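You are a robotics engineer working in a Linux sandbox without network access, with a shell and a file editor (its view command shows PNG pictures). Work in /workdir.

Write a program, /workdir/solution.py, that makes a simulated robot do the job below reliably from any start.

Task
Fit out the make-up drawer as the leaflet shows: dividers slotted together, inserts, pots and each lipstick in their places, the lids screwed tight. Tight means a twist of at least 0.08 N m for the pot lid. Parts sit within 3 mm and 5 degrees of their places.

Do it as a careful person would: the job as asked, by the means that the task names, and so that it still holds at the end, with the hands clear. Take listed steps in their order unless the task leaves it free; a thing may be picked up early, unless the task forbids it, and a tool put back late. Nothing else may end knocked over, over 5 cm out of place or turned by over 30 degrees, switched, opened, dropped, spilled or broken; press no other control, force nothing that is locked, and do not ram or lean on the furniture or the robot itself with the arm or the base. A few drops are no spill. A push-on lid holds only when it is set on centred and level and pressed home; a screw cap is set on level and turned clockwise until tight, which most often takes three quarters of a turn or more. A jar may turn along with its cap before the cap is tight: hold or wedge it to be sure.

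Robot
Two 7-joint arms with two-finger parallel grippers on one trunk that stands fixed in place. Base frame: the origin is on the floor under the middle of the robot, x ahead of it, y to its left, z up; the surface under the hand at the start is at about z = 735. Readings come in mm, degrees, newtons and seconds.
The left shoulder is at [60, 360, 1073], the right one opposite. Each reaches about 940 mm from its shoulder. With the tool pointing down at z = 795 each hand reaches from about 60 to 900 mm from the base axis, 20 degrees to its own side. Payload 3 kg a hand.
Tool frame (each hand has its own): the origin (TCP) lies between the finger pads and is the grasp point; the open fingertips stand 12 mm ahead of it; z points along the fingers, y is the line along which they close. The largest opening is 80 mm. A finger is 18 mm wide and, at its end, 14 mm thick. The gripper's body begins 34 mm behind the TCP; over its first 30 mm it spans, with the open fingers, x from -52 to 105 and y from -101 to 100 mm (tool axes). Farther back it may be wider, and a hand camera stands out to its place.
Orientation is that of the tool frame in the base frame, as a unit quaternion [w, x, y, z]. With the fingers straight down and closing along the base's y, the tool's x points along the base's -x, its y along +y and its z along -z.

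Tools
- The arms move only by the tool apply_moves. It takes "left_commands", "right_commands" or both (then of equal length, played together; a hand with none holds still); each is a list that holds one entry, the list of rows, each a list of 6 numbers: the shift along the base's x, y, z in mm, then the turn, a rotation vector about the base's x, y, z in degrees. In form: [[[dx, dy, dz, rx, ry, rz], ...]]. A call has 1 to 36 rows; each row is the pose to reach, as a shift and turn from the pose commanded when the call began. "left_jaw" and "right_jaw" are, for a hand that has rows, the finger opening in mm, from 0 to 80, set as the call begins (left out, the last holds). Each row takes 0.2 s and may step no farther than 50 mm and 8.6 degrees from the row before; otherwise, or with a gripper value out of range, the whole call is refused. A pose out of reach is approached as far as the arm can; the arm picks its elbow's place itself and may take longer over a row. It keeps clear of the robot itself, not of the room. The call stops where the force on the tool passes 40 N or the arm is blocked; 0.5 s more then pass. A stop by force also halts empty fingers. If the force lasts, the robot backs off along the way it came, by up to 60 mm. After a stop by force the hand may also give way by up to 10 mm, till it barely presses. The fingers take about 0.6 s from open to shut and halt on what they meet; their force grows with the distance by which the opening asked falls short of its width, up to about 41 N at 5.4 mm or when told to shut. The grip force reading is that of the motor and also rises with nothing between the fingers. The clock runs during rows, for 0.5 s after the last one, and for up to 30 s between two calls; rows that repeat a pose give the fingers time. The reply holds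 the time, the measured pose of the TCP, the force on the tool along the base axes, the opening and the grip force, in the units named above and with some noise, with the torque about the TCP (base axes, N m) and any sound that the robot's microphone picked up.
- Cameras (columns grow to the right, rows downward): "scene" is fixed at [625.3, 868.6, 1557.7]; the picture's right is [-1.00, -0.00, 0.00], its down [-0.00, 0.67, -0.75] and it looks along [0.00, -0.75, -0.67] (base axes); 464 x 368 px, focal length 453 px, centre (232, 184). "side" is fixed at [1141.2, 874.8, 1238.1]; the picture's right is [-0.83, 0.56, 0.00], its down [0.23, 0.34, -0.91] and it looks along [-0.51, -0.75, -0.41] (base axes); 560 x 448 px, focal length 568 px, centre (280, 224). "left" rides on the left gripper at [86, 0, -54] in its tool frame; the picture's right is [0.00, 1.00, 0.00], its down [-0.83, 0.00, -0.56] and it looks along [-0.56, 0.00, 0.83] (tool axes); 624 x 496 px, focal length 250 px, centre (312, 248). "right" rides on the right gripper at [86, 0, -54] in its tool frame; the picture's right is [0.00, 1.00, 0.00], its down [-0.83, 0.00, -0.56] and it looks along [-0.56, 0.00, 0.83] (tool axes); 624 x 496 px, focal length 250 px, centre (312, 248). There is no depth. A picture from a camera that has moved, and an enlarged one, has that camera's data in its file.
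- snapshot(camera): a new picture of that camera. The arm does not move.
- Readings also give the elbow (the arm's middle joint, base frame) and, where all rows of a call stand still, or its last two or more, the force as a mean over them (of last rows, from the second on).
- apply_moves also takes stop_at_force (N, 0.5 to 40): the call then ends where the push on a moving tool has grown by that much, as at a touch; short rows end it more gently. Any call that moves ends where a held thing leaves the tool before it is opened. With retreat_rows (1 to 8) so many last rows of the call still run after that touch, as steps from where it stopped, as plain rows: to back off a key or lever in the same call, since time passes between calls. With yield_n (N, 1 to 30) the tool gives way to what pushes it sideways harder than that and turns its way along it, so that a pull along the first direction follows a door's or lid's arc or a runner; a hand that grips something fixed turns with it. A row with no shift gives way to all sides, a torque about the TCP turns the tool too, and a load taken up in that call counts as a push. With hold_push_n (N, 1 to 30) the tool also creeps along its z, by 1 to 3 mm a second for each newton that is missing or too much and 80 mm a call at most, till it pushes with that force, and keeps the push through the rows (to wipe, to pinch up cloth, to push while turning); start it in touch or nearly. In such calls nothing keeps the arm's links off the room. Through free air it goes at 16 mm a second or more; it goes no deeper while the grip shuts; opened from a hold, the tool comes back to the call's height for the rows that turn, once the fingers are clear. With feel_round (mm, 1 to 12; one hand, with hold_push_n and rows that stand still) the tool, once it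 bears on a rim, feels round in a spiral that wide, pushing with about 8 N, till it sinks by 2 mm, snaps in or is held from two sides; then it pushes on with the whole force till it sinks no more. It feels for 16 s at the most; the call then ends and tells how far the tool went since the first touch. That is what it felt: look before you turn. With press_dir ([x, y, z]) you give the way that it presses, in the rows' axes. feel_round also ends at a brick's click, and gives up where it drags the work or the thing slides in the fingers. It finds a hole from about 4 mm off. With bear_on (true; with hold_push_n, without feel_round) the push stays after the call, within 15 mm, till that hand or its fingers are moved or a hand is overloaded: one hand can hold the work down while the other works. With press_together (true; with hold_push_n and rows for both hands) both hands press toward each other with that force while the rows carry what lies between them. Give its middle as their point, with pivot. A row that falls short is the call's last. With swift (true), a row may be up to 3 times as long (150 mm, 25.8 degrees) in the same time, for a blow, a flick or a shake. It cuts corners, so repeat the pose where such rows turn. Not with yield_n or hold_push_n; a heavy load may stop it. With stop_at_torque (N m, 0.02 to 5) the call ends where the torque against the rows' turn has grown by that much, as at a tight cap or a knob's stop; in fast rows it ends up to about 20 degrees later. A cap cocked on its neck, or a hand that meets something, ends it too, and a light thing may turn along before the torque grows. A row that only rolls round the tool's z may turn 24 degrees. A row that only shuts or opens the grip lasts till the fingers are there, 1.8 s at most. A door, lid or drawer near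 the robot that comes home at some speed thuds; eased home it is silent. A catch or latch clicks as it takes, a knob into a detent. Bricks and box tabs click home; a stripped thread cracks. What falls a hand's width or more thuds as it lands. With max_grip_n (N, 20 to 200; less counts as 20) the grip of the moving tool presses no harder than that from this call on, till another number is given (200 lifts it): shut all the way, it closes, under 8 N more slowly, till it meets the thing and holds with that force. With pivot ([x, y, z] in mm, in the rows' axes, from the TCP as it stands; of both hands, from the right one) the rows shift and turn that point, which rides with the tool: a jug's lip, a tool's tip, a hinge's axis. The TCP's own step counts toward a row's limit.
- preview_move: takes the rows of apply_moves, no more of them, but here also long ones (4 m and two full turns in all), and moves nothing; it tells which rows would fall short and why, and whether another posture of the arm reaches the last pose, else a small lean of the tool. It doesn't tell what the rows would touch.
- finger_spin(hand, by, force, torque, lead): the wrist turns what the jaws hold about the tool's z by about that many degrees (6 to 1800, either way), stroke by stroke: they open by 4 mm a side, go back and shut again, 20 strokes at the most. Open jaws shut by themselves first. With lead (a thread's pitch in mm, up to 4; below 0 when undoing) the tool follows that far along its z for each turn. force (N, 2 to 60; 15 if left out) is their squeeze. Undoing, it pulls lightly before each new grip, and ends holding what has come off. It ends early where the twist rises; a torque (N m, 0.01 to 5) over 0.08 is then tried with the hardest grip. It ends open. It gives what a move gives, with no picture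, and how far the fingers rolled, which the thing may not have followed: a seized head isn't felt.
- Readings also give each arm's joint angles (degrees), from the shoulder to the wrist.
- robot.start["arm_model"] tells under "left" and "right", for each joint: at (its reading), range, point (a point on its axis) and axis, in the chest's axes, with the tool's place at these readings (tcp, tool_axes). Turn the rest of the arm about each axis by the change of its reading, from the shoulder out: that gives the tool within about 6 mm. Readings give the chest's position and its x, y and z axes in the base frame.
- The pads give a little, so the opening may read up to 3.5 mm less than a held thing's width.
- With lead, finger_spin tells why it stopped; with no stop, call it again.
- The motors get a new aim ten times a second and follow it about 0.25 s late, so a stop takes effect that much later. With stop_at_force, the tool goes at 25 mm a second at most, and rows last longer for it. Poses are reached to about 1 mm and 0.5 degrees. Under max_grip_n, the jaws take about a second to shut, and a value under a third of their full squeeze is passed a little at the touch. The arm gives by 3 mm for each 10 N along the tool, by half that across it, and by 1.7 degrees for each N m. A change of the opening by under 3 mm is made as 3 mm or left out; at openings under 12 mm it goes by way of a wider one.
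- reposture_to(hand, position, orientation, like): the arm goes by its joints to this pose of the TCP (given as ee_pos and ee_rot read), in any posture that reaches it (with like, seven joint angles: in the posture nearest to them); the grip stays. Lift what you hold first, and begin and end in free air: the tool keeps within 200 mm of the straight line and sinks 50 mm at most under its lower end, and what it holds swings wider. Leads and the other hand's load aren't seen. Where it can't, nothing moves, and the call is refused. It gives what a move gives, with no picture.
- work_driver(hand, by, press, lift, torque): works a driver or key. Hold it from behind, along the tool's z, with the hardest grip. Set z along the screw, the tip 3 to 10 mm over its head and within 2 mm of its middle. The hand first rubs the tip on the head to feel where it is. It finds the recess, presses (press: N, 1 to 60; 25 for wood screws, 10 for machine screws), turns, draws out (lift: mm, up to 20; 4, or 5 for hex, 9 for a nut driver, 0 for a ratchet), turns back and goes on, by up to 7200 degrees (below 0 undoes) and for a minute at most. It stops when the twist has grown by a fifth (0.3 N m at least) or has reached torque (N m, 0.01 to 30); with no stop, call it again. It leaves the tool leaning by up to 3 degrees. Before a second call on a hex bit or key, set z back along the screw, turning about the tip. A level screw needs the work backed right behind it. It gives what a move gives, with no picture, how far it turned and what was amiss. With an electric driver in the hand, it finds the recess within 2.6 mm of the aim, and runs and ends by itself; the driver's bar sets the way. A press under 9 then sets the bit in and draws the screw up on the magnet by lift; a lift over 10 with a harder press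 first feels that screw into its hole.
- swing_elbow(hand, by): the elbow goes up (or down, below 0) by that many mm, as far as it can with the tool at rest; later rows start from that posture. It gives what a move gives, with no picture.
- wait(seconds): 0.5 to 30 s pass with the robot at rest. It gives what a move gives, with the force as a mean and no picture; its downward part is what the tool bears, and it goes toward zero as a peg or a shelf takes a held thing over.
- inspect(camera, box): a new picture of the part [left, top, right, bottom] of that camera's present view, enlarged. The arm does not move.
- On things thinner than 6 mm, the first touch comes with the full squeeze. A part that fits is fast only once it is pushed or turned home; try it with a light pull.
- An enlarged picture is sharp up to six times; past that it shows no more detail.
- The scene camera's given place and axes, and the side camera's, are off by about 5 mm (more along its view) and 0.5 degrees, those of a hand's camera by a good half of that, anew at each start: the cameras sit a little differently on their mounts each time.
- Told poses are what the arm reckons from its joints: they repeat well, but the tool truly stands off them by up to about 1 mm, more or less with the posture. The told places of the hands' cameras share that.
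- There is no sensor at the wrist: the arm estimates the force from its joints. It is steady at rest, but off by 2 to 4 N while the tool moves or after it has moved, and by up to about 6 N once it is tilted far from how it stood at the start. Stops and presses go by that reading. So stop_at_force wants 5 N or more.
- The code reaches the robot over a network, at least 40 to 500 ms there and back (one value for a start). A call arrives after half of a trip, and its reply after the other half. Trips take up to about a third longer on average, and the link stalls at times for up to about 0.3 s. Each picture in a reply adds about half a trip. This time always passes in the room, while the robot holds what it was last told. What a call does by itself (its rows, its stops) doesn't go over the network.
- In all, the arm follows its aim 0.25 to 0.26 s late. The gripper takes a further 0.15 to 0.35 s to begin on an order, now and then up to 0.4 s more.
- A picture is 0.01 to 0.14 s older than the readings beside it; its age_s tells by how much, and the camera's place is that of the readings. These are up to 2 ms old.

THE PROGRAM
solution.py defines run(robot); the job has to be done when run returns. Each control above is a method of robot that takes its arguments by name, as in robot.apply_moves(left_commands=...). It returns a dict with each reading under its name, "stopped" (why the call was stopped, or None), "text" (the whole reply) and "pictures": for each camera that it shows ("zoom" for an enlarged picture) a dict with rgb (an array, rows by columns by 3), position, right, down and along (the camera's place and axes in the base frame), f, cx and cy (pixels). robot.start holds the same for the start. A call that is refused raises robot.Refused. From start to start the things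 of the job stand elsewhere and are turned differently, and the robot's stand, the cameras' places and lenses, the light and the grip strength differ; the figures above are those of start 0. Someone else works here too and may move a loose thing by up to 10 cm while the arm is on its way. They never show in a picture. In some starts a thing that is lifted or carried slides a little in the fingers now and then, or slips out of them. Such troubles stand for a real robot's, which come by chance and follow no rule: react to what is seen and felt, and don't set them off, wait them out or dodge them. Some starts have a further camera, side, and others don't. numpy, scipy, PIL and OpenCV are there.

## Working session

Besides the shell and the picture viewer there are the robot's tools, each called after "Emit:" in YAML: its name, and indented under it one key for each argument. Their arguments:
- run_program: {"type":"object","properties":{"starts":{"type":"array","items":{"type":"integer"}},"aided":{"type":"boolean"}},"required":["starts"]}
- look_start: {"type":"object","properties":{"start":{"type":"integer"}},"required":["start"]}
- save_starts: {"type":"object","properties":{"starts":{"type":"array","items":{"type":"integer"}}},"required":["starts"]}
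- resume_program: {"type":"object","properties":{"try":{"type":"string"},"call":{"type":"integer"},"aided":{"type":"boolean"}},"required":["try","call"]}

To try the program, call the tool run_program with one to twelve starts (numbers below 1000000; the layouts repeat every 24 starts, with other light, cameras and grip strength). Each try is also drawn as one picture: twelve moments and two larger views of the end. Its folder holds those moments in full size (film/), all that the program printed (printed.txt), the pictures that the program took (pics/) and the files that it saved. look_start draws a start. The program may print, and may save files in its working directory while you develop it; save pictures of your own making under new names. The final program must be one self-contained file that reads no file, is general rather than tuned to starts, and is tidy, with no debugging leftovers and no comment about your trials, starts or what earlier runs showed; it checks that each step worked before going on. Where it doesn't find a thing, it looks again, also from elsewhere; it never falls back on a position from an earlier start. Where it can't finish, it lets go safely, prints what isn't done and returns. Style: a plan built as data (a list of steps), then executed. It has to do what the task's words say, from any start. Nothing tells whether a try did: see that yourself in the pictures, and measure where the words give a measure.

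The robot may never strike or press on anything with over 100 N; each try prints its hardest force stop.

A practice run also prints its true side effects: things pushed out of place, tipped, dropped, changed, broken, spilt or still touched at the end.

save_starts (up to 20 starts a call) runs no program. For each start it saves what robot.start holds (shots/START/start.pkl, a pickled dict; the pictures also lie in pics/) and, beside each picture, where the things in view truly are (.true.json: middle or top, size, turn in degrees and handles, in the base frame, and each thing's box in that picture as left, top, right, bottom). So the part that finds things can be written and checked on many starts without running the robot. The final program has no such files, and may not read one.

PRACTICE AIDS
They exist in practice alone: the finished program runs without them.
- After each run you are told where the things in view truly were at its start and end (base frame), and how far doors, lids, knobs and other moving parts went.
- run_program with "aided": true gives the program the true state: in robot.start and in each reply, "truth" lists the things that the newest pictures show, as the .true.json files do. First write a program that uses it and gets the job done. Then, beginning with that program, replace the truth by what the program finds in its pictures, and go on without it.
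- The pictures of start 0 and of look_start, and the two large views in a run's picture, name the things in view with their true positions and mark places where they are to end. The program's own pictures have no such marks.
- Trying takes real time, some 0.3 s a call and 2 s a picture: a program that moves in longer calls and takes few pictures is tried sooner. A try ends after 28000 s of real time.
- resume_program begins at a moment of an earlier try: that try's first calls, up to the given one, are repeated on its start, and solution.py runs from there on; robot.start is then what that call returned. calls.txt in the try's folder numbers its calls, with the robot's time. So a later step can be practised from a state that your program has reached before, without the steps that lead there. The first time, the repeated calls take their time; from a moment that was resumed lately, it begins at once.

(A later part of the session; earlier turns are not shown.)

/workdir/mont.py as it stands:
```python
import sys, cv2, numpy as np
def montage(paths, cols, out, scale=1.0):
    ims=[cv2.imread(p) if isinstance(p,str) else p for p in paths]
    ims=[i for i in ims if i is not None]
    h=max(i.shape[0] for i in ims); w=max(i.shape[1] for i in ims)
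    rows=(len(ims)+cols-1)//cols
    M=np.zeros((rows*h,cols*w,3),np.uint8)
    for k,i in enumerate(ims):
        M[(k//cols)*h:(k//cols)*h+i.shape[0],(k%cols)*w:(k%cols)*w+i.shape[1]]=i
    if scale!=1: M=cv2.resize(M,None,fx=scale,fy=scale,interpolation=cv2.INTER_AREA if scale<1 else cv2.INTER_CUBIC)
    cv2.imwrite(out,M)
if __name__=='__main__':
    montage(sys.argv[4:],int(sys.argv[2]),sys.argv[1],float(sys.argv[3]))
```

Emit:
look_start:
  start: 12

```text
time: 0.0
left_ee_pos: [349.8, 544.2, 1099.0]
left_ee_rot: [0.0, 0.0, 1.0, 0.0]
left_wrist_force: [0.0, 0.0, 0.0]
left_moment: [0.0, 0.0, 0.0]
left_gripper_width: 80.0
left_grip_force: 0.0
left_joint angles: [-27.8, -38.5, -4.1, 150.2, -2.7, 68.2, -29.9]
left_elbow: [-60.1, 302.9, 1371.0]
right_ee_pos: [479.8, 73.2, 1035.3]
right_ee_rot: [0.0, 0.0, 1.0, 0.0]
right_wrist_force: [0.0, 0.0, 0.0]
right_moment: [0.0, 0.0, 0.0]
right_gripper_width: 80.0
right_grip_force: 0.1
right_joint angles: [40.9, 11.3, 5.3, 109.4, -1.2, 59.4, 46.7]
right_elbow: [163.2, -261.3, 1367.0]
chest position: [0.1, 0.1, 1072.9]
chest axes: [[1.0, 0.0, 0.0], [0.0, 1.0, 0.0], [0.0, 0.0, 1.0]]
pictures: runs/003_start12/pics/000_scene.png, runs/003_start12/pics/000_right.png, runs/003_start12/pics/000_left.png, runs/003_start12/pics/000_side.png
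```

```bash
cd /workdir; cat > solution.py <<'E'
import numpy as np, cv2
def run(robot):
    s = robot.start
    r = robot.inspect(camera='scene', box=[240,0,464,180])
    z = r['pictures']['zoom']
    print({k:(v.shape if k=='rgb' else v) for k,v in z.items()})
    print(r.keys(), r['text'])
    r = robot.inspect(camera='scene', box=[290,80,370,150])
    z = r['pictures']['zoom']
    print({k:(v.shape if k=='rgb' else v) for k,v in z.items()})
    r = robot.inspect(camera='scene', box=[140,100,320,260])
    r = robot.snapshot(camera='left')
    print(r.keys(), r['text'])
    r = robot.apply_moves(left_commands=[[[0,0,10,0,0,0]]])
    print(r.keys(), r['text'], r['pictures'].keys())
    r = robot.preview_move(left_commands=[[[600,0,-300,0,0,0]]])
    print(r.keys(), r['text'])
    r = robot.wait(seconds=0.5)
    print(r.keys(), r['text'])
    print(dir(robot))
E
python3 mont.py tmp/a.png 2 1.5 runs/003_start12/pics/000_*.png
```

```text
(no output)
```

Emit:
run_program:
  starts: [12]

```text
start 12: the program ran to its end; ended at 2 s after 7 calls; force stops 0; side effects: none; picture: runs/004_start12/film.png
truly, at the start (base frame, mm): make-up drawer middle [543.0, 454.0, 769.0], turned 80.0 degrees; long divider middle [567.0, 836.0, 759.0], turned 11.0 degrees; long divider middle [574.0, 801.0, 759.0], turned 11.0 degrees; short divider middle [580.0, 767.0, 759.0], turned 11.0 degrees; short divider middle [587.0, 733.0, 759.0], turned 11.0 degrees; short divider middle [594.0, 698.0, 759.0], turned 11.0 degrees; lipstick stand middle [665.0, 230.0, 755.0], turned 143.0 degrees; ring pad middle [552.0, 246.0, 755.0], turned -90.0 degrees; pin caddy middle [463.0, 238.0, 754.0], turned -85.0 degrees; red lipstick middle [337.0, 285.0,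 760.0], turned -148.0 degrees; orange lipstick middle [371.0, 103.0, 760.0], turned -83.0 degrees; black lipstick middle [412.0, 120.0, 760.0], turned -177.0 degrees; blue lipstick middle [308.0, 396.0, 760.0], turned -113.0 degrees; square pot middle [373.0, 184.0, 753.0], turned -80.0 degrees; square pot middle [468.0, 154.0, 753.0], turned -99.0 degrees; square pot middle [544.0, 172.0, 753.0], turned -92.0 degrees
truly, at the end (base frame, mm): make-up drawer middle [543.0, 454.0, 769.0], turned 80.0 degrees; long divider middle [567.0, 836.0, 759.0], turned 11.0 degrees; long divider middle [574.0, 801.0, 759.0], turned 11.0 degrees; short divider middle [580.0, 767.0, 759.0], turned 11.0 degrees; short divider middle [587.0, 733.0, 759.0], turned 11.0 degrees; short divider middle [594.0, 698.0, 759.0], turned 11.0 degrees; lipstick stand middle [665.0, 230.0, 755.0], turned 143.0 degrees; ring pad middle [552.0, 246.0, 755.0], turned -90.0 degrees; pin caddy middle [463.0, 238.0, 754.0], turned -85.0 degrees; red lipstick middle [337.0, 285.0, 760.0], turned -148.0 degrees; orange lipstick middle [371.0, 103.0, 760.0], turned -83.0 degrees; black lipstick middle [412.0, 120.0, 760.0], turned -177.0 degrees; blue lipstick middle [308.0, 396.0, 760.0], turned -113.0 degrees; square pot middle [373.0, 184.0, 753.0], turned -80.0 degrees; square pot middle [468.0, 154.0, 753.0], turned -99.0 degrees; square pot middle [544.0, 172.0, 753.0], turned -92.0 degrees
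 -0.2]
left_moment: [-0.08, 0.13, -0.22]
left_gripper_width: 80.0
left_grip_force: 0.0
left_joint angles: [-27.7, -38.9, -4.1, 149.0, -2.7, 69.8, -29.9]
left_elbow: [-62.2, 303.0, 1371.0]
right_ee_pos: [479.9, 73.2, 1035.3]
right_ee_rot: [0.0, 0.0, 1.0, 0.0]
right_wrist_force: [0.0, 0.1, 0.0]
right_moment: [-0.01, 0.0, 0.0]
right_gripper_width: 80.0
right_grip_force: 0.1
right_joint angles: [40.9, 11.3, 5.3, 109.4, -1.2, 59.4, 46.7]
right_elbow: [163.2, -261.3, 1367.0]
left joints allow a turn about the tool's z of: [230.0, -210.0]
chest position: [0.1, 0.1, 1072.9]
chest axes: [[1.0, 0.0, 0.0], [0.0, 1.0, 0.0], [0.0, 0.0, 1.0]] dict_keys([])
dict_keys(['stopped', 'text', 'left hand would fall short', 'pictures']) left hand would fall short: row 1 (row 1: the arm is stretched; short by 116.0 mm and 0.0 degrees; no clear posture reaches the last pose from here)
dict_keys(['stopped', 'text', 'time', 'left_ee_pos', 'left_ee_rot', 'left_wrist_force', 'left_mean force', 'left_moment', 'left_gripper_width', 'left_grip_force', 'left_joint angles', 'left_elbow', 'right_ee_pos', 'right_ee_rot', 'right_wrist_force', 'right_mean force', 'right_moment', 'right_gripper_width', 'right_grip_force', 'right_joint angles', 'right_elbow', 'chest position', 'chest axes', 'pictures']) time: 2.2
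left_ee_pos: [349.9, 544.3, 1108.5]
left_ee_rot: [0.0, 0.0, 1.0, 0.0]
left_wrist_force: [0.5, -0.1, -0.2]
left_mean force: [0.45, -0.08, -0.19]
left_moment: [-0.07, 0.14, -0.22]
left_gripper_width: 80.0
left_grip_force: 0.1
left_joint angles: [-27.7, -38.9, -4.1, 149.0, -2.7, 69.8, -29.9]
left_elbow: [-61.0, 302.7, 1370.9]
right_ee_pos: [479.9, 73.2, 1035.3]
right_ee_rot: [0.0, 0.0, 1.0, 0.0]
right_wrist_force: [0.1, 0.0, -0.1]
right_mean force: [-0.01, 0.04, 0.0]
right_moment: [0.0, 0.02, 0.01]
right_gripper_width: 80.0
right_grip_force: 0.0
right_joint angles: [40.9, 11.3, 5.3, 109.4, -1.2, 59.4, 46.7]
right_elbow: [163.2, -261.3, 1367.0]
chest position: [0.1, 0.1, 1072.9]
chest axes: [[1.0, 0.0, 0.0], [0.0, 1.0, 0.0], [0.0, 0.0, 1.0]]
['Refused', '__class__', '__delattr__', '__dict__', '__dir__', '__doc__', '__eq__', '__firstlineno__', '__format__', '__ge__', '__getattr__', '__getattribute__', '__getstate__', '__gt__', '__hash__', '__init__', '__init_subclass__', '__le__', '__lt__', '__module__', '__ne__', '__new__', '__reduce__', '__reduce_ex__', '__repr__', '__setattr__', '__sizeof__', '__static_attributes__', '__str__', '__subclasshook__', '__weakref__', '_answer', '_n', 'start']
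```

View /workdir/tmp/a.png

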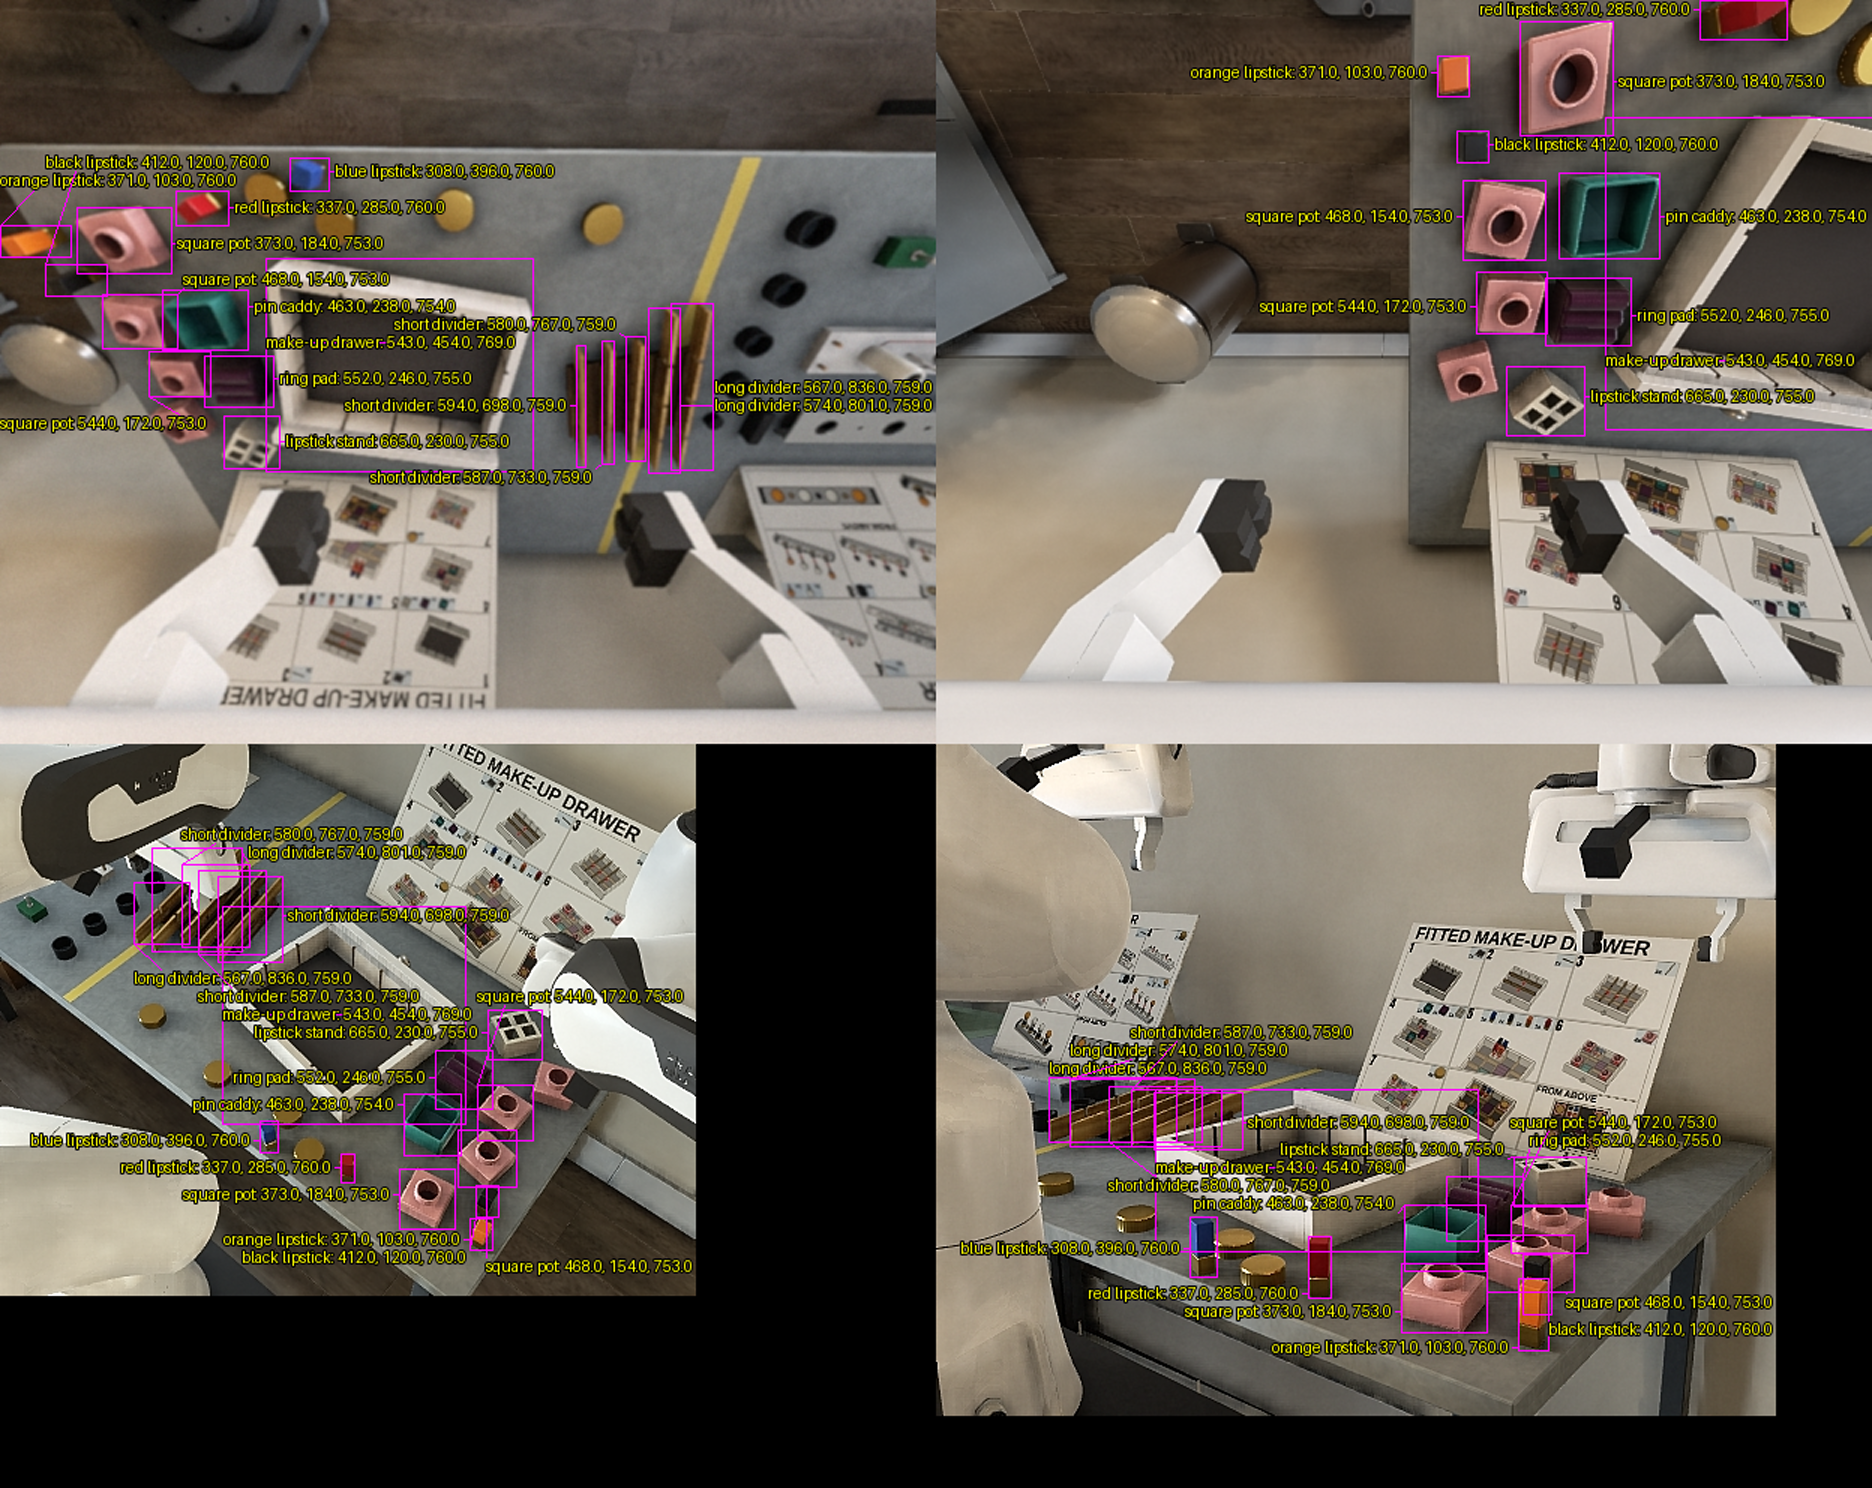

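```bash
cd /workdir; ls runs/004_start12 runs/004_start12/pics; head -c 2500 runs/004_start12/printed.txt; cat runs/004_start12/calls.txt
```

```text
runs/004_start12:
calls.txt
film
film.png
pics
printed.txt
solution.py

runs/004_start12/pics:
000_left.json
000_left.png
000_right.json
000_right.png
000_scene.json
000_scene.png
000_side.json
000_side.png
001_zoom.json
001_zoom.png
002_zoom.json
002_zoom.png
003_zoom.json
003_zoom.png
004_left.json
004_left.png
{'position': array([  13. ,   28. , 1621.3]), 'right': array([ 0.6297, -0.7768,  0.    ]), 'down': array([-0.6223, -0.5045, -0.5985]), 'along': array([ 0.4649,  0.3769, -0.8011]), 'f': 986.5, 'cx': -10.3, 'cy': 376.2, 'age_s': 0.028, 'rgb': (368, 464, 3)}
dict_keys(['stopped', 'text', '2.04 times; it has an f, cx and cy of its own', 'pictures']) 2.04 times; it has an f, cx and cy of its own
{'position': array([  13. ,   28. , 1621.3]), 'right': array([ 0.6297, -0.7768,  0.    ]), 'down': array([-0.6223, -0.5045, -0.5985]), 'along': array([ 0.4649,  0.3769, -0.8011]), 'f': 2536.8, 'cx': -283.2, 'cy': 546.7, 'age_s': 0.017, 'rgb': (368, 464, 3)}
dict_keys(['stopped', 'text', 'taken', 'pictures']) taken
dict_keys(['stopped', 'text', 'time', 'left_ee_pos', 'left_ee_rot', 'left_wrist_force', 'left_moment', 'left_gripper_width', 'left_grip_force', 'left_joint angles', 'left_elbow', 'right_ee_pos', 'right_ee_rot', 'right_wrist_force', 'right_moment', 'right_gripper_width', 'right_grip_force', 'right_joint angles', 'right_elbow', "left joints allow a turn about the tool's z of", 'chest position', 'chest axes', 'pictures']) time: 1.1
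left_ee_pos: [349.9, 544.3, 1108.5]
left_ee_rot: [0.0, 0.0, 1.0, 0.0]
left_wrist_force: [0.4, 0.1, -0.2]
left_moment: [-0.08, 0.13, -0.22]
left_gripper_width: 80.0
left_grip_force: 0.0
left_joint angles: [-27.7, -38.9, -4.1, 149.0, -2.7, 69.8, -29.9]
left_elbow: [-62.2, 303.0, 1371.0]
right_ee_pos: [479.9, 73.2, 1035.3]
right_ee_rot: [0.0, 0.0, 1.0, 0.0]
right_wrist_force: [0.0, 0.1, 0.0]
right_moment: [-0.01, 0.0, 0.0]
right_gripper_width: 80.0
right_grip_force: 0.1
right_joint angles: [40.9, 11.3, 5.3, 109.4, -1.2, 59.4, 46.7]
right_elbow: [163.2, -261.3, 1367.0]
left joints allow a turn about the tool's z of: [230.0, -210.0]
chest position: [0.1, 0.1, 1072.9]
chest axes: [[1.0, 0.0, 0.0], [0.0, 1.0, 0.0], [0.0, 0.0, 1.0]] dict_keys([])
dict_keys(['stopped', 'text', 'left hand would fall short', 'pictures']) left hand would fall short: row 1 (row 1: the arm is stretched; short by 116.0 mm and 0.0 degrees; no clear posture reaches the last pose from here)
dict_keys(['stopped', 'text', 'time', 'left_ee_pos', 'left_ee_rot', 'left_wrist_force', 'left_mean force', 'left_moment', 'left_gripper_width', 'left_grip_force', 'left_joint angles', 'left_elbow', 'right_ee_pos', 'right_ee_rot', 'right_wrist_force', 'right_mean force', 'right_moment', 'right_gripper_width', 'right_grip_force', 'right_joint angles', 'right_elbow', 'chest position', '1 0.1 s inspect
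2 0.1 s inspect
3 0.2 s inspect
4 0.3 s snapshot
5 1.1 s apply_moves
6 1.2 s preview_move
7 2.2 s wait
```

```bash
cd /workdir; cat > solution.py <<'E'
import numpy as np, cv2
from scipy.spatial.transform import Rotation as Rot
def q2R(q): return Rot.from_quat([q[1],q[2],q[3],q[0]]).as_matrix()
def run(robot):
    s = robot.start
    st = dict(s)
    def goto(h,p,R):
        nonlocal st
        p0=np.array(st[h+'_ee_pos']);R0=q2R(st[h+'_ee_rot'])
        d=np.array(p)-p0; rv=Rot.from_matrix(R@R0.T).as_rotvec(degrees=True)
        n=int(max(1,np.ceil(np.linalg.norm(d)/45),np.ceil(np.linalg.norm(rv)/8)))
        rows=[list(d*(i+1)/n)+list(rv*(i+1)/n) for i in range(n)]
        st=robot.apply_moves(**{h+'_commands':[rows]})
        print(st[h+'_ee_pos'],st['stopped'])
    T={t['name']:t for t in s['truth']} if isinstance(s['truth'],list) else {t['name']:t for t in s['truth']['things']}
    d=T['make-up drawer']; c=np.array(d['centre']); yaw=d['yaw']
    a=np.radians(yaw+90)
    f=np.array([np.cos(a),np.sin(a),0])
    if f[0]<0: f=-f
    h='left' if c[1]>0 else 'right'
    z=np.array([0,0,-1.]); x=-f; R=np.column_stack([x,np.cross(z,x),z])
    R=Rot.from_rotvec(np.radians(-35)*R[:,1]).as_matrix()@R
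    goto(h,c+f*60+[0,0,260],R)
    robot.snapshot(camera=h)
    for y in (0,110,220):
        for x in (100,240,380):
            robot.inspect(camera=h,box=[x,y,x+150,y+120])
E
```

```text
(no output)
```

Emit:
run_program:
  starts: [12]
  aided: true

```text
start 12: the program ran to its end; ended at 3 s after 11 calls; force stops 0; side effects: none; picture: runs/005_start12/film.png
truly, at the start (base frame, mm): make-up drawer middle [543.0, 454.0, 769.0], turned 80.0 degrees; long divider middle [567.0, 836.0, 759.0], turned 11.0 degrees; long divider middle [574.0, 801.0, 759.0], turned 11.0 degrees; short divider middle [580.0, 767.0, 759.0], turned 11.0 degrees; short divider middle [587.0, 733.0, 759.0], turned 11.0 degrees; short divider middle [594.0, 698.0, 759.0], turned 11.0 degrees; lipstick stand middle [665.0, 230.0, 755.0], turned 143.0 degrees; ring pad middle [552.0, 246.0, 755.0], turned -90.0 degrees; pin caddy middle [463.0, 238.0, 754.0], turned -85.0 degrees; red lipstick middle [337.0, 285.0, 760.0], turned -148.0 degrees; orange lipstick middle [371.0, 103.0, 760.0], turned -83.0 degrees; black lipstick middle [412.0, 120.0, 760.0], turned -177.0 degrees; blue lipstick middle [308.0, 396.0, 760.0], turned -113.0 degrees; square pot middle [373.0, 184.0, 753.0], turned -80.0 degrees; square pot middle [468.0, 154.0, 753.0], turned -99.0 degrees; square pot middle [544.0, 172.0, 753.0], turned -92.0 degrees
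truly, at the end (base frame, mm): make-up drawer middle [543.0, 454.0, 769.0], turned 80.0 degrees; long divider middle [567.0, 836.0, 759.0], turned 11.0 degrees; long divider middle [574.0, 801.0, 759.0], turned 11.0 degrees; short divider middle [580.0, 767.0, 759.0], turned 11.0 degrees; short divider middle [587.0, 733.0, 759.0], turned 11.0 degrees; short divider middle [594.0, 698.0, 759.0], turned 11.0 degrees; lipstick stand middle [665.0, 230.0, 755.0], turned 143.0 degrees; ring pad middle [552.0, 246.0, 755.0], turned -90.0 degrees; pin caddy middle [463.0, 238.0, 754.0], turned -85.0 degrees; red lipstick middle [337.0, 285.0, 760.0], turned -148.0 degrees; orange lipstick middle [371.0, 103.0, 760.0], turned -83.0 degrees; black lipstick middle [412.0, 120.0, 760.0], turned -177.0 degrees; blue lipstick middle [308.0, 396.0, 760.0], turned -113.0 degrees; square pot middle [373.0, 184.0, 753.0], turned -80.0 degrees; square pot middle [468.0, 154.0, 753.0], turned -99.0 degrees; square pot middle [544.0, 172.0, 753.0], turned -92.0 degrees
[601.8, 444.4, 1029.2] None
```

```bash
cd /workdir; ls runs/005_start12/pics; python3 - <<'E'
import cv2,glob
from mont import montage
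fs=sorted(glob.glob('runs/005_start12/pics/*zoom.png'))
montage([cv2.imread(f)[::-1,::-1] for f in fs[::-1]],3,'tmp/a.png')
E
```

```text
000_left.json
000_left.png
000_right.json
000_right.png
000_scene.json
000_scene.png
000_side.json
000_side.png
002_left.json
002_left.png
003_zoom.json
003_zoom.png
004_zoom.json
004_zoom.png
005_zoom.json
005_zoom.png
006_zoom.json
006_zoom.png
007_zoom.json
007_zoom.png
008_zoom.json
008_zoom.png
009_zoom.json
009_zoom.png
010_zoom.json
010_zoom.png
011_zoom.json
011_zoom.png
```

View /workdir/tmp/a.png

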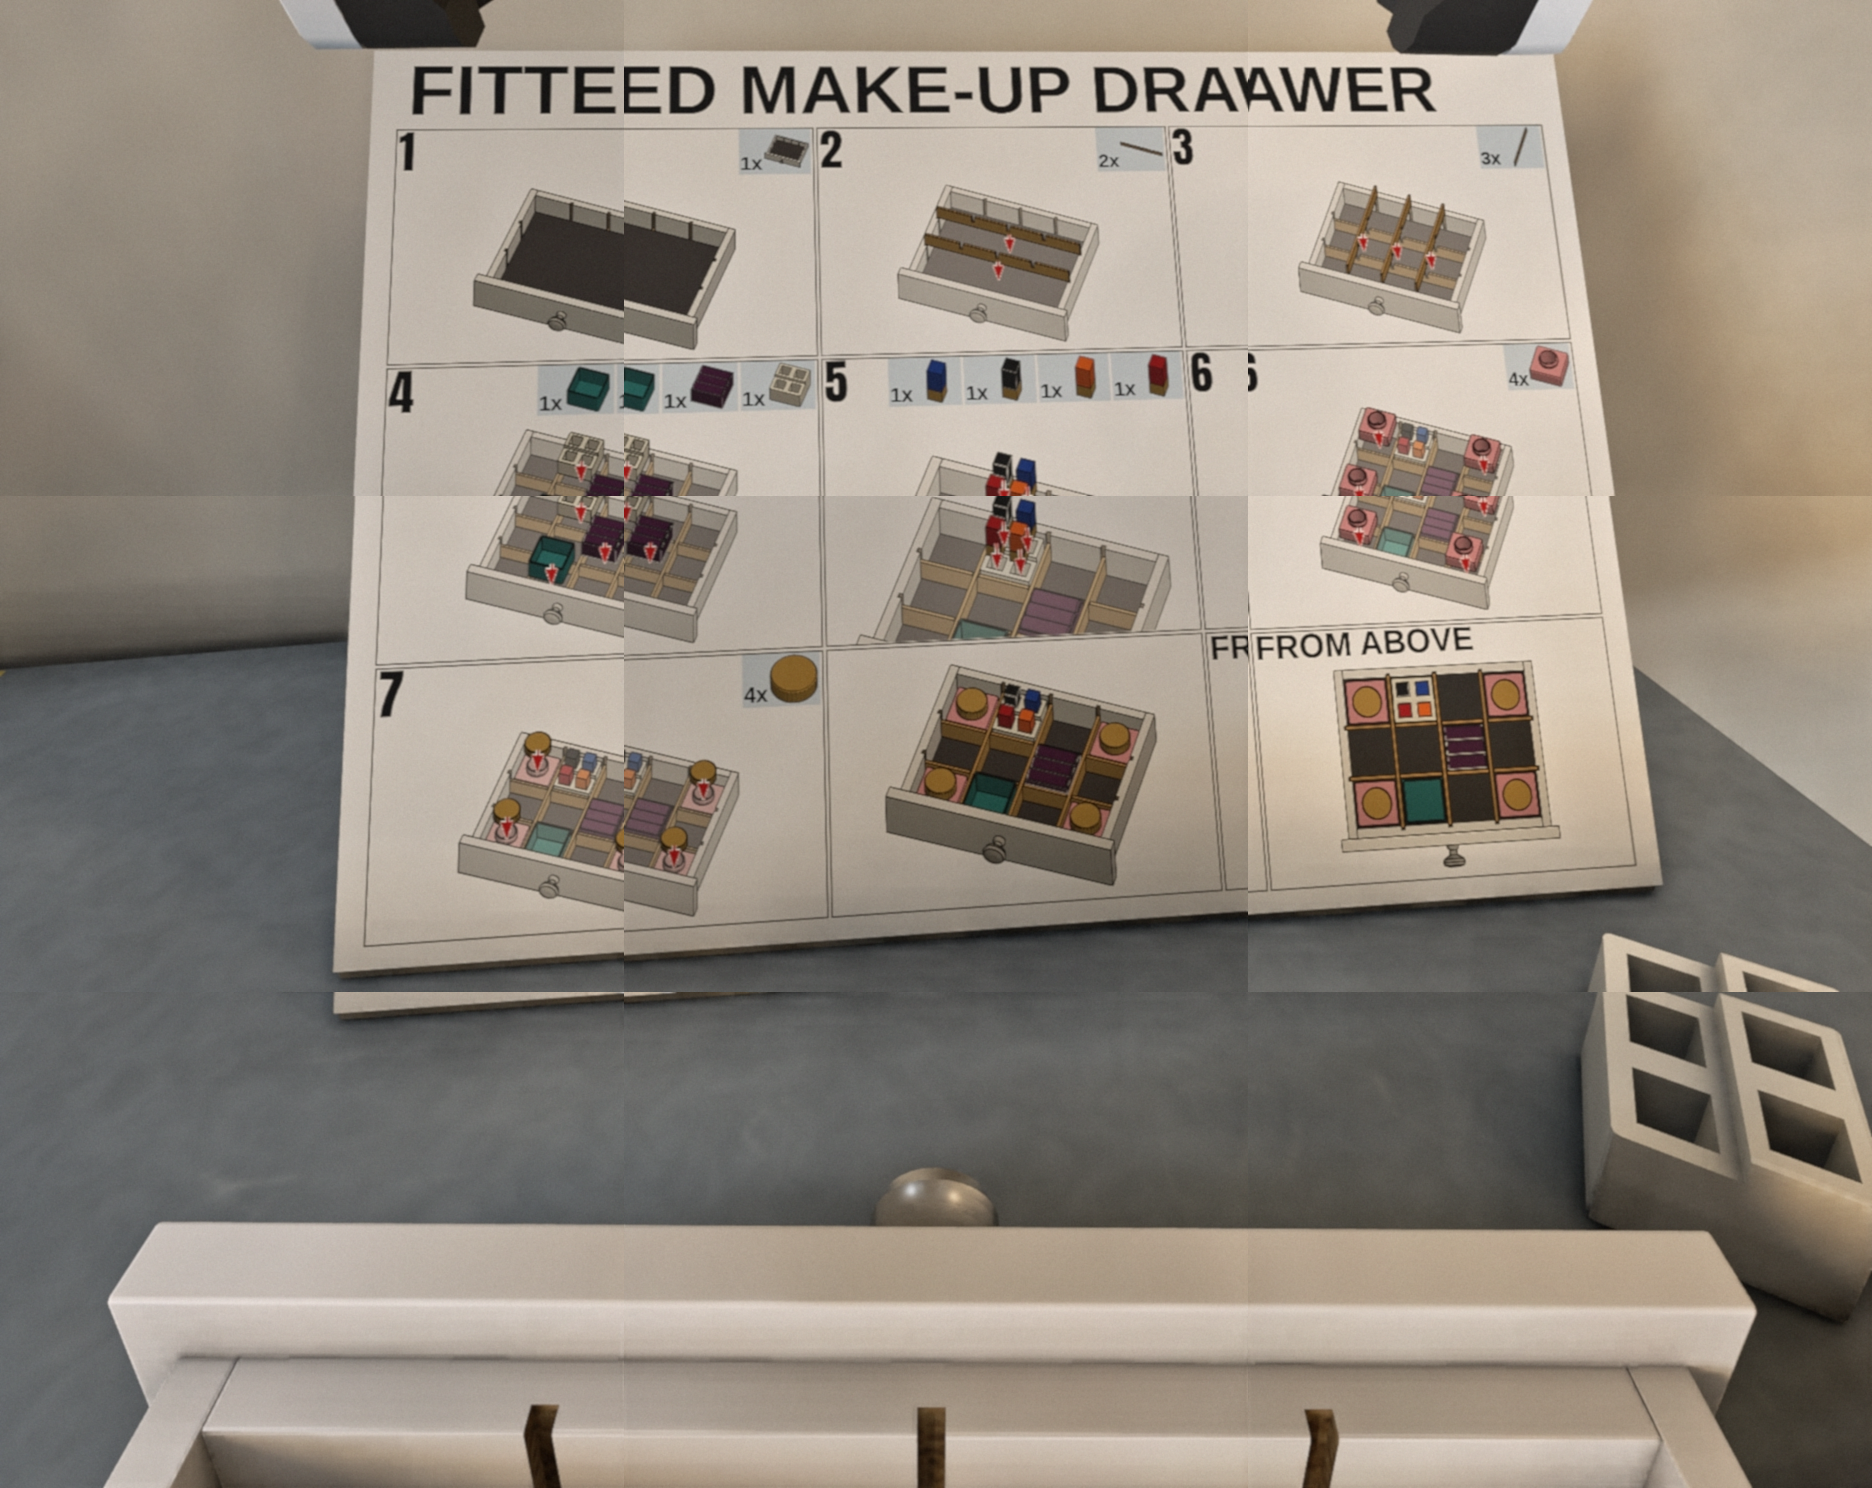

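```bash
cd /workdir; python3 - <<'E'
s=open('solution.py').read()
i=s.index("    robot.snapshot(camera=h)")
s=s[:i]+"""    robot.inspect(camera=h,box=[130,70,480,330])
    robot.inspect(camera=h,box=[140,100,320,244])
"""
s=s.replace("f=np.array([np.cos(a),np.sin(a),0])","f=np.array([np.cos(a),np.sin(a),0])")
open('solution.py','w').write(s)
E
```

```text
(no output)
```

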